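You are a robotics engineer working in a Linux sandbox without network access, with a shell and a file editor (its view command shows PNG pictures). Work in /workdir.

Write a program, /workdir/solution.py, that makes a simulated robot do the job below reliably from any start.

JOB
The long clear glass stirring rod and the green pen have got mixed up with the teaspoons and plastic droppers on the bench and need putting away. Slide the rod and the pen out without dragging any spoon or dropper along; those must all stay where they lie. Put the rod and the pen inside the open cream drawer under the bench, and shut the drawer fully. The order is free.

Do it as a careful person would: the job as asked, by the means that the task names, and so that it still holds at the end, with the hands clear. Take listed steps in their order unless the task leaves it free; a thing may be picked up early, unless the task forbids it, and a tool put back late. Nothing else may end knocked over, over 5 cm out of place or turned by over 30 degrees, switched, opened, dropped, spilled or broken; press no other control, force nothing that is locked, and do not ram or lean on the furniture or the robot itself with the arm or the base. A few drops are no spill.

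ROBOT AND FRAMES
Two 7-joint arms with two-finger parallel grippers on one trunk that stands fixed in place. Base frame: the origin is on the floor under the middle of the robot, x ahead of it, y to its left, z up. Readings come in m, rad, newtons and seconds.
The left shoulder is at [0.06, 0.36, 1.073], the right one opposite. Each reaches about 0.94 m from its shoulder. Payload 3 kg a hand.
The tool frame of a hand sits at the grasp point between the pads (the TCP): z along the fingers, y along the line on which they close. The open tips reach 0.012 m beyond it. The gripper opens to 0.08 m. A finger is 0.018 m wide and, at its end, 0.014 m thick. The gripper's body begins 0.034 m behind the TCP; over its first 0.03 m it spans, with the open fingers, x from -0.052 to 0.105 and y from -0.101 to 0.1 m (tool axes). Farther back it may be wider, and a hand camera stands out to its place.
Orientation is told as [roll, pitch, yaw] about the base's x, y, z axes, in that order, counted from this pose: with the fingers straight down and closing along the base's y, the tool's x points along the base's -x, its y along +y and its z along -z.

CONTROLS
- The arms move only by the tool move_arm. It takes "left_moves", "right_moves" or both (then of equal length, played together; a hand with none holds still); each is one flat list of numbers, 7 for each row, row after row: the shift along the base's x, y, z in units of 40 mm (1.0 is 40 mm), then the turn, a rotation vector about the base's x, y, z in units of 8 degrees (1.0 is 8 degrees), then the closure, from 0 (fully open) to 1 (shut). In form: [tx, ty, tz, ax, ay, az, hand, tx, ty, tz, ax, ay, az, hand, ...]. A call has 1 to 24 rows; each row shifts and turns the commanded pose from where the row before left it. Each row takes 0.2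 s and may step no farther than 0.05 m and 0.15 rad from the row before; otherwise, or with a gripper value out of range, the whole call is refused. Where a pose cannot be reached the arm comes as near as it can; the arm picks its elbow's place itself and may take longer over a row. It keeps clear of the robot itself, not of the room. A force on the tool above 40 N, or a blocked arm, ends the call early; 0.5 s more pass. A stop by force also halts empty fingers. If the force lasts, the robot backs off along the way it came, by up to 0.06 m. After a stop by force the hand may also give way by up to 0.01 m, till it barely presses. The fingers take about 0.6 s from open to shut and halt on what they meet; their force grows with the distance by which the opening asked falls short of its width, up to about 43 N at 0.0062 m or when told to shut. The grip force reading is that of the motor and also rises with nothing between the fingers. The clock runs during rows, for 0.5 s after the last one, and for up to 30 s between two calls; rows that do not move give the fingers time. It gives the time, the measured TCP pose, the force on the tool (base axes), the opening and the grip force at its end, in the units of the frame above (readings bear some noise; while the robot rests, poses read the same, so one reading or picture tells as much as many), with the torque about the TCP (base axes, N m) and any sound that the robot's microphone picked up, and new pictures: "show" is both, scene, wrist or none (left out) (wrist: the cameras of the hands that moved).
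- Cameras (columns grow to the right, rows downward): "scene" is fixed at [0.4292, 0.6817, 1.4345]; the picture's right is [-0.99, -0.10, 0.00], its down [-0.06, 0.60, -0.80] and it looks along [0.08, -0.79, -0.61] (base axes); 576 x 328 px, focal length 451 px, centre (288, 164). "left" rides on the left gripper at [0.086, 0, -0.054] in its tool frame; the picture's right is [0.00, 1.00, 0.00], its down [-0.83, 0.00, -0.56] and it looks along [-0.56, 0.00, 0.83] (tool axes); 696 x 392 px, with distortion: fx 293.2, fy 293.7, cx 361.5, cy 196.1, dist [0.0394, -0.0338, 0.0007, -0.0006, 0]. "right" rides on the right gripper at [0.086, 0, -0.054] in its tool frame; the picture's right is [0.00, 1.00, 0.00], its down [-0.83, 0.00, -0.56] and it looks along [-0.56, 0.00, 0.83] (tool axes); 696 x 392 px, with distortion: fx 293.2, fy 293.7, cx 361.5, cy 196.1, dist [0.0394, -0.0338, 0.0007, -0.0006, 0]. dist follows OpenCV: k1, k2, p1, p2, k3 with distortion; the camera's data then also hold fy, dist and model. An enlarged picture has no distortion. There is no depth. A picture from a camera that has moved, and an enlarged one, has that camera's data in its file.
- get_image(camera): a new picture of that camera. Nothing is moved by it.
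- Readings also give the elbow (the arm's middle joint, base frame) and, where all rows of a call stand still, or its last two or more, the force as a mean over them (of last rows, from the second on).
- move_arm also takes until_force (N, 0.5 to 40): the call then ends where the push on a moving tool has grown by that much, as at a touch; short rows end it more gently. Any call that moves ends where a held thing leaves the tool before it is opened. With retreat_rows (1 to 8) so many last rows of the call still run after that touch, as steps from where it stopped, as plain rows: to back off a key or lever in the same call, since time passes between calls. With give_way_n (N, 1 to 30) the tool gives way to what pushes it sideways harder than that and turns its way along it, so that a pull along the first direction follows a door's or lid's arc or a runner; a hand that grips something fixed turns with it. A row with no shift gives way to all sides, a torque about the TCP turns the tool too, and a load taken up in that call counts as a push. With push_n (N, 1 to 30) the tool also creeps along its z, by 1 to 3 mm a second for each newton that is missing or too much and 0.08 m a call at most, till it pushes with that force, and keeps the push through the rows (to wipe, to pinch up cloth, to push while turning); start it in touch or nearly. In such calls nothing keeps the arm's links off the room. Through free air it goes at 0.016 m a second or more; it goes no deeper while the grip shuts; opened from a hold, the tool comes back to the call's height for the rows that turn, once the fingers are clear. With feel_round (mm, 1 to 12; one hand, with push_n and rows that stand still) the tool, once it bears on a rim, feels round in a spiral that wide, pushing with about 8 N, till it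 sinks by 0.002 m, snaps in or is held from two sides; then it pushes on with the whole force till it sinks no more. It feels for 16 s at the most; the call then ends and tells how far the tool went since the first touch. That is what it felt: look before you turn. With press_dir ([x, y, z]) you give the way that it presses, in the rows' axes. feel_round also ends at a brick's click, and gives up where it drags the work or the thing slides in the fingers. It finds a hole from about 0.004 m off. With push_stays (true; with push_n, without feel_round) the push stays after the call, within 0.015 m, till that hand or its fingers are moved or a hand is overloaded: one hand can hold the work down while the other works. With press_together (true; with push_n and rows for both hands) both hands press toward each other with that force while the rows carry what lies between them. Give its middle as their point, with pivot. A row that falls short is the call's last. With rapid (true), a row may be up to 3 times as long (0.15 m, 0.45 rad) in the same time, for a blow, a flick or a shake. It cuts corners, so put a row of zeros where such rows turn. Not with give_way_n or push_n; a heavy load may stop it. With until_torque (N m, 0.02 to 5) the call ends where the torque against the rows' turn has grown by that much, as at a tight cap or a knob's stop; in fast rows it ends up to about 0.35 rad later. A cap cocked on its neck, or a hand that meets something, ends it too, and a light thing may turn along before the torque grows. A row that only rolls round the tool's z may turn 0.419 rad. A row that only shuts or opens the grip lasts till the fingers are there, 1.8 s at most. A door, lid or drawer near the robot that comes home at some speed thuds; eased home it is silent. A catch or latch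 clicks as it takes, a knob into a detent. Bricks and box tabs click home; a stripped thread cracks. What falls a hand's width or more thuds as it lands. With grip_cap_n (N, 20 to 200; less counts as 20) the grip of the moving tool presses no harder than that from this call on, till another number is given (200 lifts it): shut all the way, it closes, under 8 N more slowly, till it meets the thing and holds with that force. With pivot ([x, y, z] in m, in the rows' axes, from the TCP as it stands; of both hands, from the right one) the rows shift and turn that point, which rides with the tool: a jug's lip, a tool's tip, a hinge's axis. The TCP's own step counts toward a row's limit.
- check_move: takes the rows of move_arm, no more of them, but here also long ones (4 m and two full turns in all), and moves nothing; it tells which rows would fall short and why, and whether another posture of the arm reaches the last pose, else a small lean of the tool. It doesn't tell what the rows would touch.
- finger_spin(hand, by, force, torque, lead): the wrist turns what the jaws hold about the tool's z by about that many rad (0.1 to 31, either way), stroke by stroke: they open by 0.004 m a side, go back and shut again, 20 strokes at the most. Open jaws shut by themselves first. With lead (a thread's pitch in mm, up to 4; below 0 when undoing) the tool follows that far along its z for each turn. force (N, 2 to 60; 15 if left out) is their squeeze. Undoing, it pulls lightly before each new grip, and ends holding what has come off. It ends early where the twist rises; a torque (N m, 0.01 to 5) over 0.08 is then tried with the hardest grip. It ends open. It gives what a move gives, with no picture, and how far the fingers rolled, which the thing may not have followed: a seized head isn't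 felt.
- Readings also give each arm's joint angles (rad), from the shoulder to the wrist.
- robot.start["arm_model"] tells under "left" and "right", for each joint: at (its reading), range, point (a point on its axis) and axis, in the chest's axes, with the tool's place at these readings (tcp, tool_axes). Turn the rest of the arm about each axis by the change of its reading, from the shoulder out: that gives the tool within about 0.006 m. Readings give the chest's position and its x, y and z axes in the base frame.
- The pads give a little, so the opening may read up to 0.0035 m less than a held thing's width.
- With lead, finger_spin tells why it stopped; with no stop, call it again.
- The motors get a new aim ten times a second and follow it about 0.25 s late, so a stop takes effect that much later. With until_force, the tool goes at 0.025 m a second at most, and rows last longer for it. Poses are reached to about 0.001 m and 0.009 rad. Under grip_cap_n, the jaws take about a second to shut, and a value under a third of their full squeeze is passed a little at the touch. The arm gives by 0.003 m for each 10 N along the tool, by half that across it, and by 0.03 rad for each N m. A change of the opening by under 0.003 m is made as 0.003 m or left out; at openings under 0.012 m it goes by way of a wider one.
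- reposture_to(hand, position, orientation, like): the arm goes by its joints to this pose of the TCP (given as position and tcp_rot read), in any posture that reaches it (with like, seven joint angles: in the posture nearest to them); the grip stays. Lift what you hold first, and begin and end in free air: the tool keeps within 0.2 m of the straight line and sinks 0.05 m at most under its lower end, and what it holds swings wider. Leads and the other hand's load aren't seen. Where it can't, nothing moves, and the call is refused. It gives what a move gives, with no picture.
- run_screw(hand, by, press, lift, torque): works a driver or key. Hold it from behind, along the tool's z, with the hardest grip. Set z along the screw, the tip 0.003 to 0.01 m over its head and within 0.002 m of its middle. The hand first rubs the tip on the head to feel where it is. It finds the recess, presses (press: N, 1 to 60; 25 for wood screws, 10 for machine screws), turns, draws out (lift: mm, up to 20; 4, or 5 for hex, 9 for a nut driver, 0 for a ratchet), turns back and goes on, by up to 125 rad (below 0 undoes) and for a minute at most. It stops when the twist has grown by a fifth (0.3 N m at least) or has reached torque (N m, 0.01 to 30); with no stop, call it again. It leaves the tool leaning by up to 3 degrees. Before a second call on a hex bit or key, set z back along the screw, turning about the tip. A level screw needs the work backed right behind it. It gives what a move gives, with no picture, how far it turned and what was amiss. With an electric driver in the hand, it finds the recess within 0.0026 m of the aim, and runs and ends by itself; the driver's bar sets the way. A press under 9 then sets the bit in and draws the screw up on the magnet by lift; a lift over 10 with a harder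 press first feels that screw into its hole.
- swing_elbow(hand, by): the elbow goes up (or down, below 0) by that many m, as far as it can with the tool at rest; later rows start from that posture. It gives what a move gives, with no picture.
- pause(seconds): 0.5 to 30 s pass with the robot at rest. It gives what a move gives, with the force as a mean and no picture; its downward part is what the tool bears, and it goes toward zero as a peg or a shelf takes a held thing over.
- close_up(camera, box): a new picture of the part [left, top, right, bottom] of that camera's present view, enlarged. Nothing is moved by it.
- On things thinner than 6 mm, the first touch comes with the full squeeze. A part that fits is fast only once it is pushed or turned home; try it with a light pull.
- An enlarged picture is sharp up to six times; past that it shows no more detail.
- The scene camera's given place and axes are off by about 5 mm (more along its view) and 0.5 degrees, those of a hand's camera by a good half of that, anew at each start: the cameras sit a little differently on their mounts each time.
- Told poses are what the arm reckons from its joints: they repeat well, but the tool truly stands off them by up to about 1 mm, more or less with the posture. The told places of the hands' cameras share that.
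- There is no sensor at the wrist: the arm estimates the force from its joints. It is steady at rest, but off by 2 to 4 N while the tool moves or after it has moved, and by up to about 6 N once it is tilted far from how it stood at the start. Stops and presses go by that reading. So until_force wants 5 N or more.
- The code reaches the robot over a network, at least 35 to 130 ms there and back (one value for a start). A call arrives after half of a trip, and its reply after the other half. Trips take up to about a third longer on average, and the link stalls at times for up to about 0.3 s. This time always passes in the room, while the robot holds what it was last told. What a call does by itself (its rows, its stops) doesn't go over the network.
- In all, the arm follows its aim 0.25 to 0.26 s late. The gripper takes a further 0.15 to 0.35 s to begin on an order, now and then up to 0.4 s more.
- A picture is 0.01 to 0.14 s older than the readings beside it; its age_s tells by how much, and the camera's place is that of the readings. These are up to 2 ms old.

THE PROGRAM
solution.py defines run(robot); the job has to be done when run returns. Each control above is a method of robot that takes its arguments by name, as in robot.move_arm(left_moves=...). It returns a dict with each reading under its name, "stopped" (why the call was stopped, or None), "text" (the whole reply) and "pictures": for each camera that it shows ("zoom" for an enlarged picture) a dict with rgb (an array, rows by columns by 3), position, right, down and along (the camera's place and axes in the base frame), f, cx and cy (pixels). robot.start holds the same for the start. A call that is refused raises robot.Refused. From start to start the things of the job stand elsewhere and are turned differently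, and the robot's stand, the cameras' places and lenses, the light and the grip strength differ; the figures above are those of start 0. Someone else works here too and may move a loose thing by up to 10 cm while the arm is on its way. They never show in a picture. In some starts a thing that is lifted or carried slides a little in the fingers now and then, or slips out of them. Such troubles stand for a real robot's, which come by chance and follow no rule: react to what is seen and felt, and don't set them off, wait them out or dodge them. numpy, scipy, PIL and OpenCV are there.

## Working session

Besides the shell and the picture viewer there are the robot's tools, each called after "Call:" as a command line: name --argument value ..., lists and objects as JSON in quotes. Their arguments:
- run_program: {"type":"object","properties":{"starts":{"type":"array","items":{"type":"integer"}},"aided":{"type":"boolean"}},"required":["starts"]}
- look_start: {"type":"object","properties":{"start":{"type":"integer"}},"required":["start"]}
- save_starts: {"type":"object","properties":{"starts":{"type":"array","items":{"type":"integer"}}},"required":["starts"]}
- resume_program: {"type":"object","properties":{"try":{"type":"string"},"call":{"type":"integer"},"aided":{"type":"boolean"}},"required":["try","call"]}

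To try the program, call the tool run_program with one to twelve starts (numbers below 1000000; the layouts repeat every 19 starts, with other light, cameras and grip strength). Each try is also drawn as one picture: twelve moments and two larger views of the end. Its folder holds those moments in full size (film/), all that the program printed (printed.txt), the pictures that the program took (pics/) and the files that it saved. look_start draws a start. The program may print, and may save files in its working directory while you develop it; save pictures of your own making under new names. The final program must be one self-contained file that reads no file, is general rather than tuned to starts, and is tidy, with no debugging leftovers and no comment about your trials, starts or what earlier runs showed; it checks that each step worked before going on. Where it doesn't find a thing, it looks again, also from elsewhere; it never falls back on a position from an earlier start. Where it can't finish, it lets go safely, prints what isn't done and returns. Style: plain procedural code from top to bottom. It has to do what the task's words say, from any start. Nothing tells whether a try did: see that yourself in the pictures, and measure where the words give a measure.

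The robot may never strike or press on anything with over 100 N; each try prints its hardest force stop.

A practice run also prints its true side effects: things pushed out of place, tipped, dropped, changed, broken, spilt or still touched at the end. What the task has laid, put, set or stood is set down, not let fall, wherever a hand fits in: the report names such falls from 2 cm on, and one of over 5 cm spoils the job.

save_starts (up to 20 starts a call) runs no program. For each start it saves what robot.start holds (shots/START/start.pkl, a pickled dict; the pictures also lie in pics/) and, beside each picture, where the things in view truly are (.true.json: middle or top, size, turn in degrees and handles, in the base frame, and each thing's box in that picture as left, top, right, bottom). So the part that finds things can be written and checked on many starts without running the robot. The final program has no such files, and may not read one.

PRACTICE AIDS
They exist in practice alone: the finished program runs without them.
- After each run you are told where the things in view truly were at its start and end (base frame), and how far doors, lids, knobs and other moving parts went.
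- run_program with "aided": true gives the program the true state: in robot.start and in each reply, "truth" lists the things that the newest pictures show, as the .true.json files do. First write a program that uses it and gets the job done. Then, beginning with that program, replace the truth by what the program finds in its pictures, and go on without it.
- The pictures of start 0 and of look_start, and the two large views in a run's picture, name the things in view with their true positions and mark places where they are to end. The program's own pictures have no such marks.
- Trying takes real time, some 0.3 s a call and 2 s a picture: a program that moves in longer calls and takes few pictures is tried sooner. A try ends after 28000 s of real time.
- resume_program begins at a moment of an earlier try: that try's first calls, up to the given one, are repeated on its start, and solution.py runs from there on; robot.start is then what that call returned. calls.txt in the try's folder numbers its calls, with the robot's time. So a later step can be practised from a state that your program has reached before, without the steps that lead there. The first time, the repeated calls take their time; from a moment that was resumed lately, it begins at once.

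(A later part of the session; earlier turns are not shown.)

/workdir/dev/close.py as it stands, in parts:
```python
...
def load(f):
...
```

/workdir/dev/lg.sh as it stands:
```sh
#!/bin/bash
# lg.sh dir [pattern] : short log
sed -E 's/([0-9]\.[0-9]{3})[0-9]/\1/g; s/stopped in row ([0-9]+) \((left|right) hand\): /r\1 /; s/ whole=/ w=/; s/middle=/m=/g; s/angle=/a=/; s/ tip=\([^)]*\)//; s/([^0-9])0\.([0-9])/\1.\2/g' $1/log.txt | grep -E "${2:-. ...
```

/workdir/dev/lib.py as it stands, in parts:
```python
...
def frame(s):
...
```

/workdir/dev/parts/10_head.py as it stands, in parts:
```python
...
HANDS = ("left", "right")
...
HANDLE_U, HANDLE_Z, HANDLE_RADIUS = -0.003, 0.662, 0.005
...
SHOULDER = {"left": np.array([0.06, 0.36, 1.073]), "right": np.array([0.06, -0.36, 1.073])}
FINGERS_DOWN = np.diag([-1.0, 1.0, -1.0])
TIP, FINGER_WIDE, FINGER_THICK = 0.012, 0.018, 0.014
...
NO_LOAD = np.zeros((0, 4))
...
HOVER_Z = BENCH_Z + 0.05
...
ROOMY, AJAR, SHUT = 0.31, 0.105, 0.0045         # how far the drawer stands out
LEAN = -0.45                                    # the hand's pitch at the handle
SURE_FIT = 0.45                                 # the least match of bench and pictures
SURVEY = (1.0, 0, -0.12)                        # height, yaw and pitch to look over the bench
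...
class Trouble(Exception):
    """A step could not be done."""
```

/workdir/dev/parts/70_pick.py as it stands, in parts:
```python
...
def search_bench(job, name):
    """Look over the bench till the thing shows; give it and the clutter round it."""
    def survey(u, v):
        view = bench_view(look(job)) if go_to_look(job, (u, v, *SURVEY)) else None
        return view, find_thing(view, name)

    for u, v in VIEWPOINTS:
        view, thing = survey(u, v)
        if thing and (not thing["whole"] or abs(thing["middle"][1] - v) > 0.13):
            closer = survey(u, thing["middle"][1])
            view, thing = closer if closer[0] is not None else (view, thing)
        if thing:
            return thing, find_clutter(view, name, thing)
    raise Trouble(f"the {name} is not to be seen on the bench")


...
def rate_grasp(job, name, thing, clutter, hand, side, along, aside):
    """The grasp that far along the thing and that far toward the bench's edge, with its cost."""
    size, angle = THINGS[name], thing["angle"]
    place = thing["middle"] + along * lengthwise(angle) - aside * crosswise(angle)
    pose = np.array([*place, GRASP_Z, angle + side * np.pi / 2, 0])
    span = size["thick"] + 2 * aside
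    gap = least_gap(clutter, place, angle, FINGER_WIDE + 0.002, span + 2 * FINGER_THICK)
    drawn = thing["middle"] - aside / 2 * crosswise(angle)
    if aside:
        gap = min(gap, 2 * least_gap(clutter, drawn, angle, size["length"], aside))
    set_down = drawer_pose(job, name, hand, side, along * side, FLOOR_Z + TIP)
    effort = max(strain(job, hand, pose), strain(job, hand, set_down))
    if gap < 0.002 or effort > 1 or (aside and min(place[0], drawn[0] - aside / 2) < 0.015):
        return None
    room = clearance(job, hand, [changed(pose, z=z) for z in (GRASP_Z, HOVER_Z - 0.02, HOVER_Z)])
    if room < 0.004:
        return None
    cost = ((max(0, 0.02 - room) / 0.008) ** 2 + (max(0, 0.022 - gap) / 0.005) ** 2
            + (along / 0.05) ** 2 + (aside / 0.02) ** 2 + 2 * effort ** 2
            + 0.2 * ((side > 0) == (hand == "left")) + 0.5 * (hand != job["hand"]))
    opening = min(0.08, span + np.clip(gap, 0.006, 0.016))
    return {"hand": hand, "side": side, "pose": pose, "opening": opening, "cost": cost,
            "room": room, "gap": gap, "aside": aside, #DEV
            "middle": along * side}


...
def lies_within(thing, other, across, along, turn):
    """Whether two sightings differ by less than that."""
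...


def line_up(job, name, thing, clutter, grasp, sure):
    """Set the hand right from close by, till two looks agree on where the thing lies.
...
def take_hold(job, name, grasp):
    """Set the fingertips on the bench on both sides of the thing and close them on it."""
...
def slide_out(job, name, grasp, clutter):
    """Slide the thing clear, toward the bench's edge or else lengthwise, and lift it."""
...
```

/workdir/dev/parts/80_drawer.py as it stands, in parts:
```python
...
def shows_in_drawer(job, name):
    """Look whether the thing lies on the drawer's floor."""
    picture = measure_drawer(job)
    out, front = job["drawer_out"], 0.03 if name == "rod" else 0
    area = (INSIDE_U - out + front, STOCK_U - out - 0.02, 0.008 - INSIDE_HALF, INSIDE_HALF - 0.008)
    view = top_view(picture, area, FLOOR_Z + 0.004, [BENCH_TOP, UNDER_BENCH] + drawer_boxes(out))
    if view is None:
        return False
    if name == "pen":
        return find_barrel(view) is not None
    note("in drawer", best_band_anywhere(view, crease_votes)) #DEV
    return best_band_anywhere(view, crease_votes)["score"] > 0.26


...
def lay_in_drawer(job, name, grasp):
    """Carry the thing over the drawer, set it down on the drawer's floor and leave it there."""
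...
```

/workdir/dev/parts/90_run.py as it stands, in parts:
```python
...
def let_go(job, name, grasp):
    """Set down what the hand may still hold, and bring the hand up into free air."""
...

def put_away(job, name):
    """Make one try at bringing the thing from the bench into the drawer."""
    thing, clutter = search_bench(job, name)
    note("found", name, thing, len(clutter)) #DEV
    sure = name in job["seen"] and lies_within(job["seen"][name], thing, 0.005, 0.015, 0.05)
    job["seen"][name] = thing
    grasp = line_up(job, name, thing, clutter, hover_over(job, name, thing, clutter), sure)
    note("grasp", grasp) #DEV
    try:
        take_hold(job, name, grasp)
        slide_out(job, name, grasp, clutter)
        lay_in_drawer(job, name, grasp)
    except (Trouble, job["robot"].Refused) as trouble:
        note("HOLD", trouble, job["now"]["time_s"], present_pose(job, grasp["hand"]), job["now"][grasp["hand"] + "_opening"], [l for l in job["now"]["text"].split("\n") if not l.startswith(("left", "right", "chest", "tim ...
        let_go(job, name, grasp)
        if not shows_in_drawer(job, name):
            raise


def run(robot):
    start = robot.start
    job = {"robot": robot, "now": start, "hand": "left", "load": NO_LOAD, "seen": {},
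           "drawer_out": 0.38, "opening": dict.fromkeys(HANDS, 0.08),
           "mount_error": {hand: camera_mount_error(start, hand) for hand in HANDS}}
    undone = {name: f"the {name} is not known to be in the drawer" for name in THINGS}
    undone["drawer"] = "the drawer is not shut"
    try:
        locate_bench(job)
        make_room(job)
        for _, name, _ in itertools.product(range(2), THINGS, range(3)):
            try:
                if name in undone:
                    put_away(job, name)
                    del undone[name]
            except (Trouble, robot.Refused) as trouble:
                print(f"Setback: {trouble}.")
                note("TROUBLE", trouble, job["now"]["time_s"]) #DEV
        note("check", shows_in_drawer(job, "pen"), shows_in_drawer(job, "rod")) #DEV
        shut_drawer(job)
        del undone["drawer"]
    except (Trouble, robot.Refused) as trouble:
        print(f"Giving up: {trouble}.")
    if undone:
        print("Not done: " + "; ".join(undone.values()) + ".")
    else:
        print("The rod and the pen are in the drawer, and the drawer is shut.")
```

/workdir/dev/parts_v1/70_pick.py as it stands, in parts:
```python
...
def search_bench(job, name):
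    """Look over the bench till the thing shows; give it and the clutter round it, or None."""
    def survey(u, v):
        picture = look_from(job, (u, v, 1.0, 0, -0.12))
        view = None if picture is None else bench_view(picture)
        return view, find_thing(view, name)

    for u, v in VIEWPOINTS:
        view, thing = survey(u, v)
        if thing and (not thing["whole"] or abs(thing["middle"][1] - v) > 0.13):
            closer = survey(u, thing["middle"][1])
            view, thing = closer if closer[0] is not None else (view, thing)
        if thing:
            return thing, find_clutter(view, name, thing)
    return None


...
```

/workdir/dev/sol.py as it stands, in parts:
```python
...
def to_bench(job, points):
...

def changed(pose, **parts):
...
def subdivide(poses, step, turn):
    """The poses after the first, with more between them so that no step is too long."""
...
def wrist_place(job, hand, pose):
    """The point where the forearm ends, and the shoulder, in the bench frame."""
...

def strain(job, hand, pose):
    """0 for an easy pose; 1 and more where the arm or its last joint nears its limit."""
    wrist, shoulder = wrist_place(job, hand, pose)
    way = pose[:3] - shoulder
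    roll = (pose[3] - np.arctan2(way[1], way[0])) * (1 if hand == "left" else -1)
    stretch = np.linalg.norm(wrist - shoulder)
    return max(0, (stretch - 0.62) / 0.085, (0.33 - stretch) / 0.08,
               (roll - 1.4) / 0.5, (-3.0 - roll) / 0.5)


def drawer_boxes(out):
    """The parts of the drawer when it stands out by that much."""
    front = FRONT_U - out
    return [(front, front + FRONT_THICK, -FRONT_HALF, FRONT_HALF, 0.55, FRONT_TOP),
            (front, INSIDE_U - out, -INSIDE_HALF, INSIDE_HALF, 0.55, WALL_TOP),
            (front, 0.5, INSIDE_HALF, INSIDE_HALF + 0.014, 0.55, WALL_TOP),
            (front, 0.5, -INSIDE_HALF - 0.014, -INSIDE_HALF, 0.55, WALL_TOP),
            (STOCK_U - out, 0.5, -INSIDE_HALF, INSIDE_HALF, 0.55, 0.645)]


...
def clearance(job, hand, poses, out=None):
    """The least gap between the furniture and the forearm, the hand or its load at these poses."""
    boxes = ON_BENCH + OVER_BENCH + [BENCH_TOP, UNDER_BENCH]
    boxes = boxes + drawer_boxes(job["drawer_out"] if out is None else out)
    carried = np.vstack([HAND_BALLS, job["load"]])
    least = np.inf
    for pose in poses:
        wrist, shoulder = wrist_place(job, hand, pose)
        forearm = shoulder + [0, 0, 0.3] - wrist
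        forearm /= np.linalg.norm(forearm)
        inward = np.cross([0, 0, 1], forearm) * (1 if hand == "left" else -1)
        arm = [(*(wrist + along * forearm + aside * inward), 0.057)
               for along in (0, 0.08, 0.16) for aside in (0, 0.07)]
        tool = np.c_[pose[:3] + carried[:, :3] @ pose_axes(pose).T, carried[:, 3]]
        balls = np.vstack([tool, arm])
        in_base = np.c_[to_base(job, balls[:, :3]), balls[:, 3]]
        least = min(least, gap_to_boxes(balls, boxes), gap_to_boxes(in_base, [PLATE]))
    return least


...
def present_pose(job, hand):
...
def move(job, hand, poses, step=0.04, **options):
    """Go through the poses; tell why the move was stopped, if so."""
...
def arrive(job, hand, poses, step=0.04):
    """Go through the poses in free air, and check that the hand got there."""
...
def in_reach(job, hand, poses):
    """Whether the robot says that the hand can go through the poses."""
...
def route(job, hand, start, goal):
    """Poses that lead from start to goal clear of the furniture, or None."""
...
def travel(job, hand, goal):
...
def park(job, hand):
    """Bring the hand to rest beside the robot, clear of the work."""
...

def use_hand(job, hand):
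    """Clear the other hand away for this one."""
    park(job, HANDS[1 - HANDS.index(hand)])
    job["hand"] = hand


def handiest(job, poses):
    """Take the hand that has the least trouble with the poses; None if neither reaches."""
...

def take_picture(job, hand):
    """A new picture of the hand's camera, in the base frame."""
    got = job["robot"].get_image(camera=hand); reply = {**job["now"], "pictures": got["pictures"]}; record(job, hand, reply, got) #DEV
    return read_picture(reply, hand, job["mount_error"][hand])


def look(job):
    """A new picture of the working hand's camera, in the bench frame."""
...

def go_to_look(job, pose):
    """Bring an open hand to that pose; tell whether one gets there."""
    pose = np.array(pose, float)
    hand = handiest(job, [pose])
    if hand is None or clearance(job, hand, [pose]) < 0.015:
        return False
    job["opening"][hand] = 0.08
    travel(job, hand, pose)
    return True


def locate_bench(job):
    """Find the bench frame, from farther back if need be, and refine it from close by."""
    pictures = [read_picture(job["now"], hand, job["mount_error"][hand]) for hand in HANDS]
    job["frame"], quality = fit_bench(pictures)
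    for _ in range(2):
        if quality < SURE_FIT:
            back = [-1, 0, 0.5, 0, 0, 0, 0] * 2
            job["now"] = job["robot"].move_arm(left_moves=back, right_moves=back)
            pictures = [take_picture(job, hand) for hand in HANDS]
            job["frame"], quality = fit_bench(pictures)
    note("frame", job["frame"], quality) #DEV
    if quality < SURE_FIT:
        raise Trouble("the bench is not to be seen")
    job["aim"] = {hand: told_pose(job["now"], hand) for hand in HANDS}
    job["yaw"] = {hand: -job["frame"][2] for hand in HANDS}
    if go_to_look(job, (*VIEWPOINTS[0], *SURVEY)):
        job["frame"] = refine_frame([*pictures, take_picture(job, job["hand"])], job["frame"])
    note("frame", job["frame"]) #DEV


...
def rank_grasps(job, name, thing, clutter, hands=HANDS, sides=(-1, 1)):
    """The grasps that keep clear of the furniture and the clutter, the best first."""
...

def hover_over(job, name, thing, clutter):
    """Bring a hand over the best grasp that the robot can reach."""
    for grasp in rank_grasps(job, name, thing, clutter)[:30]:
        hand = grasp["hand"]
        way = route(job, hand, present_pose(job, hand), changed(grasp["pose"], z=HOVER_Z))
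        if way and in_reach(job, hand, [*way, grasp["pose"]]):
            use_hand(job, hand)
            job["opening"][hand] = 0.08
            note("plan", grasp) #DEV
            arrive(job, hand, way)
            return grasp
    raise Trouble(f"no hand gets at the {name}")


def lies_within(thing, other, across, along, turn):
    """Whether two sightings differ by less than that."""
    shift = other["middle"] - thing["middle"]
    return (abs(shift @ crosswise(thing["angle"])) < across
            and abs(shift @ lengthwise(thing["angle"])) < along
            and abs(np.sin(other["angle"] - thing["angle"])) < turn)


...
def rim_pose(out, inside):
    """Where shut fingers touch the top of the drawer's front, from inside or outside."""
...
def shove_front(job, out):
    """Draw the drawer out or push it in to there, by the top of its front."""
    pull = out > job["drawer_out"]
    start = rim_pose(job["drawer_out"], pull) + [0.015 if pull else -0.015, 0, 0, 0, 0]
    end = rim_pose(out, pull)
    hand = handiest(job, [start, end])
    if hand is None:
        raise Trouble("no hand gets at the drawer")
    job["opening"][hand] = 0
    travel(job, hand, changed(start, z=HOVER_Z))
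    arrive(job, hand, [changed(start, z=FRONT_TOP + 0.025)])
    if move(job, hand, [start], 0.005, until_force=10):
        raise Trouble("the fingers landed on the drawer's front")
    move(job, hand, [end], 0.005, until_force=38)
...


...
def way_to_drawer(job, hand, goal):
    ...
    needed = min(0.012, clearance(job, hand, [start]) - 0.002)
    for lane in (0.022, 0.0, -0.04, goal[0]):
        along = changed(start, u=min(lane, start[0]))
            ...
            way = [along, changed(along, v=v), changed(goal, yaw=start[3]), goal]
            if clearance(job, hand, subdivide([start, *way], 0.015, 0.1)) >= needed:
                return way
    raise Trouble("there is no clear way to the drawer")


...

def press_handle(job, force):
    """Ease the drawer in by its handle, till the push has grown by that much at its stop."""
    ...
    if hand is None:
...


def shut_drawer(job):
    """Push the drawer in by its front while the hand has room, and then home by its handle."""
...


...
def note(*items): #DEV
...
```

```bash
cd /workdir/dev; cat > moved.py <<'E'
import glob,pickle,numpy as np
seen=set()
for d in sorted(glob.glob('../runs/*')):
    prev={}
    for f in sorted(glob.glob(d+'/look*.pkl')):
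        fr,me,h,r,tr=pickle.load(open(f,'rb'))
        for n in ('pen','rod'):
            if n in tr:
                x=np.array(tr[n])
                if n in prev and x[2]>.79 and x[2]<.815 and prev[n][2]<.815 and np.linalg.norm(x[:2]-prev[n][:2])>.015 and prev[n][2]>.79:
                    k=(d.split('start')[1],n,tuple(x[:2].round(2)))
                    if k not in seen: print(f[8:-4],n,prev[n][[0,1,3]].round(3),'->',x[[0,1,3]].round(3),(x[:2]-prev[n][:2]).round(3))
                    seen.add(k)
                prev[n]=x
E
python3 moved.py
```

```text
009_start16/look04 pen [ 0.052  0.339 -0.003] -> [ 0.034  0.412 -0.003] [-0.018  0.073]
009_start2/look03 pen [ 0.047  0.101 -0.122] -> [ 0.033  0.038 -0.104] [-0.014 -0.063]
009_start7/look04 pen [ 0.024  0.316 -0.076] -> [ 0.043  0.257 -0.076] [ 0.02  -0.059]
011_start4/look04 pen [0.024 0.344 0.018] -> [0.063 0.397 0.   ] [0.039 0.053]
012_start8/look05 pen [ 0.02   0.34  -0.085] -> [ 0.047  0.397 -0.103] [0.027 0.057]
```

```bash
cd /workdir/dev; ./lg.sh ../runs/012_start15 "rod " 200 | head -20;  ./lg.sh ../runs/012_start15 "LOOK (8|9|10|11) " 200; grep -h "Trying\|Setback" ../runs/*/printed.txt | sort | uniq -c; grep -l "Trying\|Setback" ../runs/*/printed.txt
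```

```text
rod {m=(.038 .087) a=-.375 w=False score=.428}
rod {m=(.038 .087) a=-.370 w=False score=.392}
found rod {m=(.038 .087) a=-.370 w=False score=.392} 3702
rod {m=(.013 .019) a=-.362 w=False score=.258}
line rod {m=(.013 .019) a=-.362 w=False score=.258}
TROUBLE the rod no longer lies where it was seen 75.000
rod {m=(.038 .088) a=-.379 w=False score=.407}
rod {m=(.038 .086) a=-.366 w=False score=.414}
found rod {m=(.038 .086) a=-.366 w=False score=.414} 3726
rod {m=(.013 .019) a=-.362 w=False score=.261}
line rod {m=(.013 .019) a=-.362 w=False score=.261}
LOOK 8 left 68.800 (-.029 .087 .999 .000 -.119) {rod=(.037 .086 .803 -.363) out=.306 pen=(-.096 .026 .587 .002)}
LOOK 9 left 75.000 (.028 .062 .850 -1.938 -.002) {rod=(.037 .086 .803 -.363) out=.306 pen=(-.096 .026 .587 .002)}
LOOK 10 left 79.500 (-.030 .130 1.000 .005 -.122) {rod=(.037 .086 .803 -.363) out=.306 pen=(-.096 .026 .587 .002)}
LOOK 11 left 82.800 (-.030 .089 .999 .004 -.121) {rod=(.037 .086 .803 -.363) out=.306 pen=(-.096 .026 .587 .002)}
      1 Setback: the pen no longer lies where it was seen.
      1 Setback: the rod no longer lies where it was seen.
      5 Trying again: no hand gets at the pen.
      1 Trying again: the pen no longer lies where it was seen.
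      6 Trying again: the rod no longer lies where it was seen.
../runs/011_start0/printed.txt
../runs/011_start4/printed.txt
../runs/012_start15/printed.txt
../runs/012_start8/printed.txt
```

```bash
cd /workdir/dev; cat > ed.py <<'E'
def sub(f,a,b,n=1):
    s=open('/workdir/dev/parts/'+f).read();assert s.count(a)>=1,(f,a);open('/workdir/dev/parts/'+f,'w').write(s.replace(a,b) if n==0 else s.replace(a,b,n))
def cut(f,a,b,new):
    s=open('/workdir/dev/parts/'+f).read();i=s.index(a);j=s.index(b,i) if b else len(s);open('/workdir/dev/parts/'+f,'w').write(s[:i]+new+s[j:])
E
python3 - <<'E'
from ed import *
sub('10_head.py','FINGERS_DOWN =','UPPER_ARM, FOREARM = 0.327, 0.393\nFINGERS_DOWN =')
cut('50_room.py','def strain','def drawer_boxes','''def strain(job, hand, pose):
    """0 for an easy pose; 1 and more where the arm or its wrist nears a limit."""
    wrist, shoulder = wrist_place(job, hand, pose)
    way = wrist - shoulder
    stretch, heading = np.linalg.norm(way), np.arctan2(way[1], way[0])
    roll = (pose[3] - heading) * (1 if hand == "left" else -1)
    at_wrist = (stretch ** 2 + FOREARM ** 2 - UPPER_ARM ** 2) / (2 * stretch * FOREARM)
    slope = np.arcsin(-way[2] / stretch) + np.arccos(np.clip(at_wrist, -1, 1))
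    bend = 1.36 - slope + pose[4] * np.cos(pose[3] - heading)
    return max(0, (stretch - 0.62) / 0.085, (0.33 - stretch) / 0.08,
               (roll - 1.4) / 0.5, (-3.0 - roll) / 0.5, (-0.15 - bend) / 0.4)


''')
cut('60_move.py','def use_hand','def take_picture','''def send_hand(job, hand, poses, opening):
    """Bring the hand to the first pose if it can go through them all; tell whether it can."""
    way = route(job, hand, present_pose(job, hand), poses[0])
    if way is None or max(strain(job, hand, pose) for pose in poses) > 1:
        return False
    park(job, HANDS[1 - HANDS.index(hand)])
    if not in_reach(job, hand, [*way, *poses[1:]]):
        return False
    job["hand"], job["opening"][hand] = hand, opening
    arrive(job, hand, way)
    return True


def send_handiest(job, poses, opening):
    """Send the hand that has the least trouble with the poses; tell whether one can go."""
    def trouble(hand):
        return max(strain(job, hand, pose) for pose in poses) + 0.4 * (hand != job["hand"])

    return any(send_hand(job, hand, poses, opening) for hand in sorted(HANDS, key=trouble))


''')
cut('60_move.py','def go_to_look','def locate_bench','''def go_to_look(job, pose):
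    """Bring an open hand to that pose; tell whether one gets there."""
    pose = np.array(pose, float)
    return clearance(job, job["hand"], [pose]) > 0.015 and send_handiest(job, [pose], 0.08)


''')
cut('70_pick.py','def hover_over','def lies_within','''def hover_over(job, name, thing, clutter):
    """Bring an open hand over the best grasp that the robot can reach."""
    grasps = rank_grasps(job, name, thing, clutter)
    for grasp in sorted(grasps[:40], key=lambda grasp: grasp["hand"] != grasps[0]["hand"]):
        if send_hand(job, grasp["hand"], [changed(grasp["pose"], z=HOVER_Z), grasp["pose"]], 0.08):
            note("plan", grasp) #DEV
            return grasp
    raise Trouble(f"no hand gets at the {name}")


''')
sub('80_drawer.py','''    hand = handiest(job, [start, end])
    if hand is None:
        raise Trouble("no hand gets at the drawer")
    job["opening"][hand] = 0
    travel(job, hand, changed(start, z=HOVER_Z))
''','''    if not send_handiest(job, [changed(start, z=HOVER_Z), start, end], 0):
        raise Trouble("no hand gets at the drawer")
    hand = job["hand"]
''')
sub('80_drawer.py','''            if clearance(job, hand, subdivide([start, *way], 0.015, 0.1)) >= needed:
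                return way
''','''            if (clearance(job, hand, subdivide([start, *way], 0.015, 0.1)) >= needed
                    and max(strain(job, hand, pose) for pose in way) <= most):
                return way
''')
sub('80_drawer.py','''    for lane in (0.022''','''    most = max(0.8, strain(job, hand, start), strain(job, hand, goal))
    for lane in (0.022''')
cut('80_drawer.py','def press_handle','def shut_drawer','''def handle_pose(out, v):
    """Where shut fingers touch the handle; near the bench the hand leans back to clear it."""
    lean = np.interp(out, [0.03, AJAR], [-0.45, -0.25])
    u = HANDLE_U - out - (HANDLE_RADIUS + FINGER_WIDE / 2) / np.cos(lean)
    return np.array([u, v, HANDLE_Z, 0, lean])


def press_handle(job, force):
    """Ease the drawer in by its handle, till the push has grown by that much at its stop."""
    v = -0.025 * np.sign(to_bench(job, np.zeros(3))[1]) * (job["hand"] == "nobody")
    start, near, home = (handle_pose(out, v) for out in (job["drawer_out"] + 0.025, 0.03, 0))
    if not send_handiest(job, [changed(start, z=HOVER_Z), start, home], 0):
        raise Trouble("no hand gets at the drawer's handle")
    hand = job["hand"]
    arrive(job, hand, [start])
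    way = [near, handle_pose(0.012, v)] if job["drawer_out"] > 0.012 else [start]
    if not move(job, hand, way, 0.005, until_force=38):
        note("push1", job["now"]["stopped"], present_pose(job, hand) - home, job["now"][hand + "_ft_force"], job["now"][hand + "_joint angles"]) #DEV
        move(job, hand, [handle_pose(-0.02, v)], 0.0016, until_force=force)
    note("push2", job["now"]["stopped"], present_pose(job, hand) - home, job["now"][hand + "_ft_force"]) #DEV
    job["drawer_out"] = max(0, home[0] - present_pose(job, hand)[0])
    away = handle_pose(job["drawer_out"] + 0.08, v)
    arrive(job, hand, [away, changed(away, u=away[0] - 0.02, z=HOVER_Z)])


''')
sub('10_head.py','''LEAN = -0.45                                    # the hand's pitch at the handle\n''','')
E
python3 build.py; cat > t_h.py <<'E'
import lib,sol,numpy as np
from sol import *
for s in range(19):
    R,o=lib.frame(s);job={'frame':np.array([o[0],o[1],np.arctan2(R[1,0],R[0,0])]),'load':NO_LOAD,'drawer_out':.11}
    out='%2d %s '%(s,job['frame'].round(2))
    for v in (0,.03,-.03):
        out+=' | '+' '.join('%.2f'%max(strain(job,h,handle_pose(x,v)) for x in (.135,.105,.07,.03,0)) for h in HANDS)
    out+=' | clr '+' '.join('%.3f'%min(clearance(job,h,[handle_pose(x,0)],out=x) for x in (.105,.07,.05,.03,0)) for h in HANDS)
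    out+=' away '+' '.join('%.3f'%clearance(job,h,subdivide([handle_pose(0,0),handle_pose(.08,0),changed(handle_pose(.08,0),u=-.118,z=.85)],.01,1),out=0) for h in HANDS)
    out+=' rim '+' '.join('%.2f'%max(strain(job,h,rim_pose(x,i)) for x,i in((.25,1),(.31,1),(.32,0),(.1,0))) for h in HANDS)
    print(out)
E
python3 t_h.py
```

```text
 0 [ 0.67 -0.12 -0.  ]  | 0.48 0.22 | 0.27 0.11 | 0.71 0.32 | clr 0.006 0.006 away 0.022 0.022 rim 0.29 0.00
 1 [0.66 0.14 0.79]  | 0.03 0.39 | 0.01 0.36 | 0.05 0.43 | clr 0.006 0.006 away 0.022 0.022 rim 0.43 0.19
 2 [ 0.62 -0.17 -0.  ]  | 0.48 0.63 | 0.25 0.52 | 0.73 0.72 | clr 0.006 0.006 away 0.022 0.022 rim 0.29 0.66
 3 [ 0.67 -0.12 -0.  ]  | 0.48 0.22 | 0.27 0.11 | 0.71 0.32 | clr 0.006 0.006 away 0.022 0.022 rim 0.29 0.00
 4 [0.74 0.   0.79]  | 0.86 0.21 | 0.53 0.12 | 1.19 0.32 | clr 0.006 0.006 away 0.022 0.022 rim 0.64 0.00
 5 [ 0.62 -0.22 -0.  ]  | 0.90 0.78 | 0.65 0.69 | 1.15 0.86 | clr 0.006 0.006 away 0.022 0.022 rim 0.73 0.93
 6 [ 0.57 -0.17 -0.  ]  | 0.13 0.84 | 0.00 0.73 | 0.39 0.95 | clr 0.006 0.006 away 0.022 0.022 rim 0.00 1.06
 7 [ 0.67 -0.17 -0.  ]  | 0.86 0.39 | 0.63 0.29 | 1.10 0.47 | clr 0.006 0.006 away 0.022 0.022 rim 0.69 0.21
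 8 [ 0.62 -0.17 -0.  ]  | 0.48 0.63 | 0.25 0.52 | 0.73 0.72 | clr 0.006 0.006 away 0.022 0.022 rim 0.29 0.66
 9 [ 0.67 -0.17 -0.  ]  | 0.86 0.39 | 0.63 0.29 | 1.10 0.47 | clr 0.006 0.006 away 0.022 0.022 rim 0.69 0.21
10 [ 0.62 -0.12 -0.  ]  | 0.09 0.45 | 0.00 0.33 | 0.32 0.56 | clr 0.006 0.006 away 0.022 0.022 rim 0.00 0.31
11 [ 0.62 -0.22 -0.  ]  | 0.90 0.78 | 0.65 0.69 | 1.15 0.86 | clr 0.006 0.006 away 0.022 0.022 rim 0.73 0.93
12 [ 0.67 -0.17 -0.  ]  | 0.86 0.39 | 0.63 0.29 | 1.10 0.47 | clr 0.006 0.006 away 0.022 0.022 rim 0.69 0.21
13 [0.74 0.07 0.79]  | 0.44 0.58 | 0.13 0.51 | 0.76 0.66 | clr 0.006 0.006 away 0.022 0.022 rim 0.42 0.39
14 [ 0.62 -0.12 -0.  ]  | 0.09 0.45 | 0.00 0.33 | 0.32 0.56 | clr 0.006 0.006 away 0.022 0.022 rim 0.00 0.31
15 [ 0.57  0.03 -0.  ]  | 0.24 0.00 | 0.38 0.00 | 0.09 0.09 | clr 0.006 0.006 away 0.022 0.022 rim 0.00 0.00
16 [ 0.52 -0.02 -0.  ]  | 0.12 0.34 | 0.28 0.18 | 0.00 0.49 | clr 0.006 0.006 away 0.022 0.022 rim 0.00 0.08
17 [0.56 0.39 0.79]  | 0.56 1.66 | 0.73 1.73 | 0.38 1.59 | clr 0.006 0.006 away 0.022 0.022 rim 0.47 1.52
18 [ 0.62 -0.17 -0.  ]  | 0.48 0.63 | 0.25 0.52 | 0.73 0.72 | clr 0.006 0.006 away 0.022 0.022 rim 0.29 0.66
```

```bash
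cd /workdir/dev; python3 - <<'E'
from ed import *
sub('80_drawer.py','''    v = -0.025 * np.sign(to_bench(job, np.zeros(3))[1]) * (job["hand"] == "nobody")
''','''    v = np.clip(to_bench(job, np.zeros(3))[1], -0.025, 0.025)
''')
sub('80_drawer.py','[-0.45, -0.25]','[-0.45, -0.3]')
sub('80_drawer.py','["score"] > 0.26','["score"] > 0.2')
sub('70_pick.py','''    """Look over the bench till the thing shows; give it and the clutter round it."""''','''    """Look over the bench till the thing shows; give it and the clutter round it, or None."""''')
sub('70_pick.py','''    raise Trouble(f"the {name} is not to be seen on the bench")
''','''    return None
''')
cut('90_run.py','def put_away','def run','''def put_away(job, name):
    """Make one try at bringing the thing from the bench into the drawer."""
    found = search_bench(job, name)
    if found is None:
        if shows_in_drawer(job, name):
            return
        raise Trouble(f"the {name} is not to be seen")
    thing, clutter = found
    note("found", name, thing, len(clutter)) #DEV
    sure = name in job["seen"] and lies_within(job["seen"][name], thing, 0.005, 0.015, 0.05)
    job["seen"][name] = thing
    grasp = line_up(job, name, thing, clutter, hover_over(job, name, thing, clutter), sure)
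    note("grasp", grasp) #DEV
    try:
        take_hold(job, name, grasp)
        slide_out(job, name, grasp, clutter)
        lay_in_drawer(job, name, grasp)
    except (Trouble, job["robot"].Refused) as trouble:
        note("HOLD", trouble, job["now"]["time_s"], present_pose(job, grasp["hand"]), job["now"][grasp["hand"] + "_opening"], [l for l in job["now"]["text"].split("\\n") if not l.startswith(("left", "right", "chest", "time"))]); look(job) #DEV
        let_go(job, name, grasp)
        raise


''')
sub('90_run.py','''        note("check",''','''        note("EMPTY", search_bench(job, "rod") is None) #DEV
        note("check",''')
E
python3 build.py dev; cat > rep.sh <<'E'
#!/bin/bash
# rep.sh runnumber : one line a start, plus oddities
for d in ../runs/$1_*; do echo "== ${d#../runs/} $(tail -1 $d/printed.txt | cut -c1-60) | $(./lg.sh $d 'LOOK' | grep 'out=.[23]' | tail -1 | sed 's/.*{//')"; ./lg.sh $d "MISS|HOLD|TROUBLE|passed its|EMPTY False|check.*False" 330; done
E
chmod +x rep.sh
```

```text
(no output)
```

Call:
run_program --starts '[11,18,24,27,36,20,21,25]' --aided true

```text
start 11: the program ran to its end; ended at 190 s after 114 calls; force stops 0; side effects: none; picture: runs/014_start11/film.png
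truly, at the start (base frame, m): stirring rod middle [0.67, -0.045, 0.803], turned -90.0 degrees; valves drawer middle [0.56, -0.22, 0.622], slid to 0.25 (shut 0.0, open 0.38); pen middle [0.67, 0.205, 0.805], turned -90.0 degrees; teaspoon middle [0.753, 0.061, 0.807], turned -98.0 degrees; dropper middle [0.802, -0.291, 0.807], turned -160.0 degrees; dropper middle [0.72, 0.235, 0.807], turned -100.0 degrees; teaspoon middle [0.675, 0.365, 0.807], turned -70.0 degrees; teaspoon middle [0.675, -0.265, 0.807], turned 70.0 degrees; left instrument stand range dial middle [0.79, -0.122, 1.174], turned to 0.0 degrees (shut 0.0, open 240.0); left instrument stand flow dial middle [0.77, -0.122, 0.86], turned to 0.0 degrees (shut 0.0, open 240.0); left instrument stand zero dial middle [0.79, -0.067, 1.174], turned to 120.0 degrees (shut 0.0, open 240.0)
truly, at the end (base frame, m): valves drawer middle [0.81, -0.22, 0.622], slid to 0.0 (shut 0.0, open 0.38); teaspoon middle [0.753, 0.061, 0.807], turned -98.0 degrees; dropper middle [0.802, -0.291, 0.807], turned -160.0 degrees; teaspoon middle [0.675, -0.265, 0.807], turned 70.0 degrees; left instrument stand flow dial middle [0.77, -0.122, 0.86], turned to 0.0 degrees (shut 0.0, open 240.0); left instrument stand range dial middle [0.79, -0.122, 1.174], turned to 0.0 degrees (shut 0.0, open 240.0); left instrument stand zero dial middle [0.79, -0.067, 1.174], turned to 120.0 degrees (shut 0.0, open 240.0)
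truly, parts that move: valves drawer slides from 0 (shut) to 380 (open) mm: 250 at the start, -0 to 305 on the way, 0 at the end; left instrument stand range dial turns from 0 (shut) to 240 (open) degrees: 0 at the start, 0 to 0 on the way, 0 at the end; left instrument stand flow dial turns from 0 (shut) to 240 (open) degrees: 0 at the start, 0 to 0 on the way, 0 at the end; left instrument stand zero dial turns from 0 (shut) to 240 (open) degrees: 120 at the start, 120 to 120 on the way, 120 at the end; eluents cupboard door turns from 0 (shut) to 100 (open) degrees: 0 at the start, 0 to 0 on the way, 0 at the end
The rod and the pen are in the drawer, and the drawer is shut.

start 18: the program ran to its end; ended at 205 s after 122 calls; force stops 0; side effects: none; picture: runs/014_start18/film.png
truly, at the start (base frame, m): stirring rod middle [0.65, 0.012, 0.803], turned -100.0 degrees; valves drawer middle [0.56, -0.17, 0.622], slid to 0.25 (shut 0.0, open 0.38); pen middle [0.67, 0.258, 0.805], turned -90.0 degrees; teaspoon middle [0.723, 0.05, 0.807], turned 89.0 degrees; dropper middle [0.815, -0.274, 0.807], turned -40.0 degrees; dropper middle [0.72, 0.288, 0.807], turned -100.0 degrees; teaspoon middle [0.675, -0.212, 0.807], turned 70.0 degrees; teaspoon middle [0.675, 0.418, 0.807], turned -70.0 degrees; left instrument stand zero dial middle [0.79, -0.017, 1.174], turned to 120.0 degrees (shut 0.0, open 240.0); left instrument stand range dial middle [0.79, -0.072, 1.174], turned to 0.0 degrees (shut 0.0, open 240.0); left instrument stand flow dial middle [0.77, -0.072, 0.86], turned to 0.0 degrees (shut 0.0, open 240.0)
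truly, at the end (base frame, m): valves drawer middle [0.81, -0.17, 0.622], slid to 0.0 (shut 0.0, open 0.38); teaspoon middle [0.723, 0.05, 0.807], turned 89.0 degrees; dropper middle [0.815, -0.274, 0.807], turned -40.0 degrees; teaspoon middle [0.675, -0.212, 0.807], turned 70.0 degrees; left instrument stand flow dial middle [0.77, -0.072, 0.86], turned to 0.0 degrees (shut 0.0, open 240.0); left instrument stand range dial middle [0.79, -0.072, 1.174], turned to 0.0 degrees (shut 0.0, open 240.0); left instrument stand zero dial middle [0.79, -0.017, 1.174], turned to 120.0 degrees (shut 0.0, open 240.0)
truly, parts that move: valves drawer slides from 0 (shut) to 380 (open) mm: 250 at the start, -0 to 306.3 on the way, 0 at the end; left instrument stand zero dial turns from 0 (shut) to 240 (open) degrees: 120 at the start, 120 to 120 on the way, 120 at the end; left instrument stand range dial turns from 0 (shut) to 240 (open) degrees: 0 at the start, 0 to 0 on the way, 0 at the end; left instrument stand flow dial turns from 0 (shut) to 240 (open) degrees: 0 at the start, 0 to 0 on the way, 0 at the end; eluents cupboard door turns from 0 (shut) to 100 (open) degrees: 0 at the start, 0 to 0 on the way, 0 at the end
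Setback: the rod no longer lies where it was seen.
The rod and the pen are in the drawer, and the drawer is shut.

start 24: the program ran to its end; ended at 186 s after 114 calls; force stops 0; side effects: none; picture: runs/014_start24/film.png
truly, at the start (base frame, m): stirring rod middle [0.67, -0.176, 0.803], turned -90.0 degrees; valves drawer middle [0.56, -0.22, 0.622], slid to 0.25 (shut 0.0, open 0.38); pen middle [0.637, 0.061, 0.805], turned -93.0 degrees; teaspoon middle [0.79, -0.246, 0.807], turned -85.0 degrees; dropper middle [0.729, -0.166, 0.807], turned 85.0 degrees; teaspoon middle [0.675, -0.396, 0.807], turned 70.0 degrees; teaspoon middle [0.675, 0.234, 0.807], turned -70.0 degrees; left instrument stand range dial middle [0.79, -0.122, 1.174], turned to 0.0 degrees (shut 0.0, open 240.0); dropper middle [0.72, 0.104, 0.807], turned -100.0 degrees; left instrument stand flow dial middle [0.77, -0.122, 0.86], turned to 0.0 degrees (shut 0.0, open 240.0)
truly, at the end (base frame, m): valves drawer middle [0.81, -0.22, 0.622], slid to 0.0 (shut 0.0, open 0.38); teaspoon middle [0.79, -0.246, 0.807], turned -85.0 degrees; dropper middle [0.729, -0.166, 0.807], turned 85.0 degrees; left instrument stand flow dial middle [0.77, -0.122, 0.86], turned to 0.0 degrees (shut 0.0, open 240.0); teaspoon middle [0.675, -0.396, 0.807], turned 70.0 degrees
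truly, parts that move: valves drawer slides from 0 (shut) to 380 (open) mm: 250 at the start, -0 to 302.1 on the way, 0 at the end; left instrument stand range dial turns from 0 (shut) to 240 (open) degrees: 0 at the start, 0 to 0 on the way, 0 at the end; left instrument stand flow dial turns from 0 (shut) to 240 (open) degrees: 0 at the start, 0 to 0 on the way, 0 at the end; eluents cupboard door turns from 0 (shut) to 100 (open) degrees: 0 at the start, 0 to 0 on the way, 0 at the end
The rod and the pen are in the drawer, and the drawer is shut.

start 27: the program ran to its end; ended at 190 s after 114 calls; force stops 0; side effects: none; picture: runs/014_start27/film.png
truly, at the start (base frame, m): stirring rod middle [0.67, -0.024, 0.803], turned -90.0 degrees; valves drawer middle [0.56, -0.17, 0.622], slid to 0.25 (shut 0.0, open 0.38); pen middle [0.639, 0.172, 0.805], turned 85.0 degrees; teaspoon middle [0.717, 0.037, 0.807], turned 86.0 degrees; dropper middle [0.81, -0.209, 0.807], turned 60.0 degrees; teaspoon middle [0.675, -0.244, 0.807], turned 70.0 degrees; dropper middle [0.72, 0.256, 0.807], turned -100.0 degrees; teaspoon middle [0.675, 0.386, 0.807], turned -70.0 degrees; left instrument stand flow dial middle [0.77, -0.072, 0.86], turned to 0.0 degrees (shut 0.0, open 240.0); left instrument stand zero dial middle [0.79, -0.017, 1.174], turned to 120.0 degrees (shut 0.0, open 240.0); left instrument stand range dial middle [0.79, -0.072, 1.174], turned to 0.0 degrees (shut 0.0, open 240.0); bottle cap middle [0.79, -0.696, 0.963], turned -90.0 degrees
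truly, at the end (base frame, m): valves drawer middle [0.81, -0.17, 0.622], slid to 0.0 (shut 0.0, open 0.38); teaspoon middle [0.717, 0.037, 0.807], turned 86.0 degrees; dropper middle [0.81, -0.209, 0.807], turned 60.0 degrees; teaspoon middle [0.675, -0.244, 0.807], turned 70.0 degrees; left instrument stand flow dial middle [0.77, -0.072, 0.86], turned to 0.0 degrees (shut 0.0, open 240.0); left instrument stand range dial middle [0.79, -0.072, 1.174], turned to 0.0 degrees (shut 0.0, open 240.0); left instrument stand zero dial middle [0.79, -0.017, 1.174], turned to 120.0 degrees (shut 0.0, open 240.0)
truly, parts that move: valves drawer slides from 0 (shut) to 380 (open) mm: 250 at the start, -0 to 305.1 on the way, 0 at the end; left instrument stand flow dial turns from 0 (shut) to 240 (open) degrees: 0 at the start, 0 to 0 on the way, 0 at the end; left instrument stand zero dial turns from 0 (shut) to 240 (open) degrees: 120 at the start, 120 to 120 on the way, 120 at the end; left instrument stand range dial turns from 0 (shut) to 240 (open) degrees: 0 at the start, 0 to 0 on the way, 0 at the end; eluents cupboard door turns from 0 (shut) to 100 (open) degrees: 0 at the start, 0 to 0 on the way, 0 at the end
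The rod and the pen are in the drawer, and the drawer is shut.

start 36: the program ran to its end; ended at 170 s after 104 calls; force stops 0; side effects: none; picture: runs/014_start36/film.png
truly, at the start (base frame, m): stirring rod middle [0.569, 0.441, 0.803], turned -58.0 degrees; valves drawer middle [0.516, 0.347, 0.622], slid to 0.25 (shut 0.0, open 0.38); pen middle [0.419, 0.6, 0.805], turned 157.0 degrees; teaspoon middle [0.768, 0.66, 0.807], turned -138.0 degrees; dropper middle [0.801, 0.473, 0.807], turned 17.0 degrees; left instrument stand zero dial middle [0.571, 0.617, 1.174], turned to 120.0 degrees (shut 0.0, open 240.0); left instrument stand range dial middle [0.61, 0.578, 1.174], turned to 0.0 degrees (shut 0.0, open 240.0); left instrument stand flow dial middle [0.595, 0.564, 0.86], turned to 0.0 degrees (shut 0.0, open 240.0); dropper middle [0.46, 0.686, 0.807], turned -55.0 degrees; teaspoon middle [0.336, 0.746, 0.807], turned -25.0 degrees
truly, at the end (base frame, m): valves drawer middle [0.693, 0.523, 0.622], slid to 0.0 (shut 0.0, open 0.38); teaspoon middle [0.768, 0.66, 0.807], turned -138.0 degrees; dropper middle [0.801, 0.473, 0.807], turned 17.0 degrees; left instrument stand flow dial middle [0.595, 0.564, 0.86], turned to 0.0 degrees (shut 0.0, open 240.0); left instrument stand range dial middle [0.61, 0.578, 1.174], turned to 0.0 degrees (shut 0.0, open 240.0); teaspoon middle [0.781, 0.301, 0.807], turned 115.0 degrees; left instrument stand zero dial middle [0.571, 0.617, 1.174], turned to 120.0 degrees (shut 0.0, open 240.0)
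truly, parts that move: valves drawer slides from 0 (shut) to 380 (open) mm: 250 at the start, -0 to 287.3 on the way, 0 at the end; left instrument stand zero dial turns from 0 (shut) to 240 (open) degrees: 120 at the start, 120 to 120 on the way, 120 at the end; left instrument stand range dial turns from 0 (shut) to 240 (open) degrees: 0 at the start, 0 to 0 on the way, 0 at the end; left instrument stand flow dial turns from 0 (shut) to 240 (open) degrees: 0 at the start, 0 to 0 on the way, 0 at the end; eluents cupboard door turns from 0 (shut) to 100 (open) degrees: 0 at the start, 0 to 0 on the way, 0 at the end
The rod and the pen are in the drawer, and the drawer is shut.

start 20: the program ran to its end; ended at 195 s after 117 calls; force stops 0; side effects: none; picture: runs/014_start20/film.png
truly, at the start (base frame, m): stirring rod middle [0.772, 0.228, 0.803], turned -39.0 degrees; valves drawer middle [0.622, 0.099, 0.622], slid to 0.25 (shut 0.0, open 0.38); pen middle [0.443, 0.433, 0.805], turned -45.0 degrees; teaspoon middle [0.578, 0.37, 0.807], turned -35.0 degrees; dropper middle [0.862, 0.289, 0.807], turned 64.0 degrees; teaspoon middle [0.779, 0.105, 0.807], turned 115.0 degrees; dropper middle [0.457, 0.49, 0.807], turned -55.0 degrees; teaspoon middle [0.334, 0.55, 0.807], turned -25.0 degrees; left instrument stand zero dial middle [0.677, 0.37, 1.174], turned to 120.0 degrees (shut 0.0, open 240.0); left instrument stand flow dial middle [0.702, 0.317, 0.86], turned to 0.0 degrees (shut 0.0, open 240.0); left instrument stand range dial middle [0.716, 0.331, 1.174], turned to 0.0 degrees (shut 0.0, open 240.0)
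truly, at the end (base frame, m): stirring rod middle [0.792, 0.267, 0.587], turned -44.0 degrees; valves drawer middle [0.799, 0.276, 0.622], slid to 0.0 (shut 0.0, open 0.38); pen middle [0.797, 0.31, 0.588], turned -45.0 degrees; teaspoon middle [0.578, 0.37, 0.807], turned -35.0 degrees; dropper middle [0.862, 0.289, 0.807], turned 64.0 degrees; teaspoon middle [0.334, 0.55, 0.807], turned -25.0 degrees; dropper middle [0.457, 0.49, 0.807], turned -55.0 degrees; teaspoon middle [0.779, 0.105, 0.807], turned 115.0 degrees; left instrument stand flow dial middle [0.702, 0.317, 0.86], turned to 0.0 degrees (shut 0.0, open 240.0); left instrument stand zero dial middle [0.677, 0.37, 1.174], turned to 120.0 degrees (shut 0.0, open 240.0); left instrument stand range dial middle [0.716, 0.331, 1.174], turned to 0.0 degrees (shut 0.0, open 240.0)
truly, parts that move: valves drawer slides from 0 (shut) to 380 (open) mm: 250 at the start, -0 to 306.8 on the way, 0 at the end; left instrument stand zero dial turns from 0 (shut) to 240 (open) degrees: 120 at the start, 120 to 120 on the way, 120 at the end; left instrument stand flow dial turns from 0 (shut) to 240 (open) degrees: 0 at the start, 0 to 0 on the way, 0 at the end; left instrument stand range dial turns from 0 (shut) to 240 (open) degrees: 0 at the start, 0 to 0 on the way, 0 at the end
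The rod and the pen are in the drawer, and the drawer is shut.

start 21: the program ran to its end; ended at 196 s after 116 calls; force stops 0; side effects: none; picture: runs/014_start21/film.png
truly, at the start (base frame, m): stirring rod middle [0.786, -0.233, 0.803], turned 70.0 degrees; valves drawer middle [0.56, -0.17, 0.622], slid to 0.25 (shut 0.0, open 0.38); pen middle [0.667, -0.069, 0.805], turned 83.0 degrees; teaspoon middle [0.72, -0.024, 0.807], turned -80.0 degrees; dropper middle [0.9, -0.307, 0.807], turned 100.0 degrees; teaspoon middle [0.675, -0.354, 0.807], turned 70.0 degrees; dropper middle [0.72, 0.146, 0.807], turned -100.0 degrees; teaspoon middle [0.675, 0.276, 0.807], turned -70.0 degrees; left instrument stand flow dial middle [0.77, -0.072, 0.86], turned to 0.0 degrees (shut 0.0, open 240.0); left instrument stand zero dial middle [0.79, -0.017, 1.174], turned to 120.0 degrees (shut 0.0, open 240.0); left instrument stand range dial middle [0.79, -0.072, 1.174], turned to 0.0 degrees (shut 0.0, open 240.0); bottle cap middle [0.79, -0.696, 0.963], turned -90.0 degrees; lab bottle middle [0.79, -0.696, 0.892], turned -90.0 degrees
truly, at the end (base frame, m): valves drawer middle [0.81, -0.17, 0.622], slid to 0.0 (shut 0.0, open 0.38); teaspoon middle [0.72, -0.024, 0.807], turned -80.0 degrees; dropper middle [0.9, -0.307, 0.807], turned 100.0 degrees; left instrument stand flow dial middle [0.77, -0.072, 0.86], turned to 0.0 degrees (shut 0.0, open 240.0); teaspoon middle [0.675, -0.354, 0.807], turned 70.0 degrees; left instrument stand range dial middle [0.79, -0.072, 1.174], turned to 0.0 degrees (shut 0.0, open 240.0); left instrument stand zero dial middle [0.79, -0.017, 1.174], turned to 120.0 degrees (shut 0.0,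 open 240.0)
truly, parts that move: valves drawer slides from 0 (shut) to 380 (open) mm: 250 at the start, -0 to 308.1 on the way, 0 at the end; left instrument stand flow dial turns from 0 (shut) to 240 (open) degrees: 0 at the start, 0 to 0 on the way, 0 at the end; left instrument stand zero dial turns from 0 (shut) to 240 (open) degrees: 120 at the start, 120 to 120 on the way, 120 at the end; left instrument stand range dial turns from 0 (shut) to 240 (open) degrees: 0 at the start, 0 to 0 on the way, 0 at the end; eluents cupboard door turns from 0 (shut) to 100 (open) degrees: 0 at the start, 0 to 0 on the way, 0 at the end
The rod and the pen are in the drawer, and the drawer is shut.

start 25: the program ran to its end; ended at 187 s after 114 calls; force stops 0; side effects: none; picture: runs/014_start25/film.png
truly, at the start (base frame, m): stirring rod middle [0.62, -0.1, 0.803], turned -90.0 degrees; valves drawer middle [0.51, -0.17, 0.622], slid to 0.25 (shut 0.0, open 0.38); pen middle [0.62, 0.15, 0.805], turned -90.0 degrees; teaspoon middle [0.67, 0.01, 0.807], turned -80.0 degrees; dropper middle [0.775, -0.164, 0.807], turned 14.0 degrees; teaspoon middle [0.625, -0.32, 0.807], turned 70.0 degrees; dropper middle [0.67, 0.18, 0.807], turned -100.0 degrees; teaspoon middle [0.625, 0.31, 0.807], turned -70.0 degrees; left instrument stand zero dial middle [0.74, -0.017, 1.174], turned to 120.0 degrees (shut 0.0, open 240.0); left instrument stand range dial middle [0.74, -0.072, 1.174], turned to 0.0 degrees (shut 0.0, open 240.0); left instrument stand flow dial middle [0.72, -0.072, 0.86], turned to 0.0 degrees (shut 0.0, open 240.0)
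truly, at the end (base frame, m): valves drawer middle [0.76, -0.17, 0.622], slid to -0.0 (shut 0.0, open 0.38); teaspoon middle [0.67, 0.01, 0.807], turned -80.0 degrees; dropper middle [0.775, -0.164, 0.807], turned 14.0 degrees; teaspoon middle [0.625, -0.32, 0.807], turned 70.0 degrees; left instrument stand flow dial middle [0.72, -0.072, 0.86], turned to 0.0 degrees (shut 0.0, open 240.0); left instrument stand range dial middle [0.74, -0.072, 1.174], turned to 0.0 degrees (shut 0.0, open 240.0); left instrument stand zero dial middle [0.74, -0.017, 1.174], turned to 120.0 degrees (shut 0.0, open 240.0)
truly, parts that move: valves drawer slides from 0 (shut) to 380 (open) mm: 250 at the start, -0 to 306.4 on the way, -0 at the end; left instrument stand zero dial turns from 0 (shut) to 240 (open) degrees: 120 at the start, 120 to 120 on the way, 120 at the end; left instrument stand range dial turns from 0 (shut) to 240 (open) degrees: 0 at the start, 0 to 0 on the way, 0 at the end; left instrument stand flow dial turns from 0 (shut) to 240 (open) degrees: 0 at the start, 0 to 0 on the way, 0 at the end; eluents cupboard door turns from 0 (shut) to 100 (open) degrees: 0 at the start, 0 to 0 on the way, 0 at the end
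The rod and the pen are in the drawer, and the drawer is shut.
```

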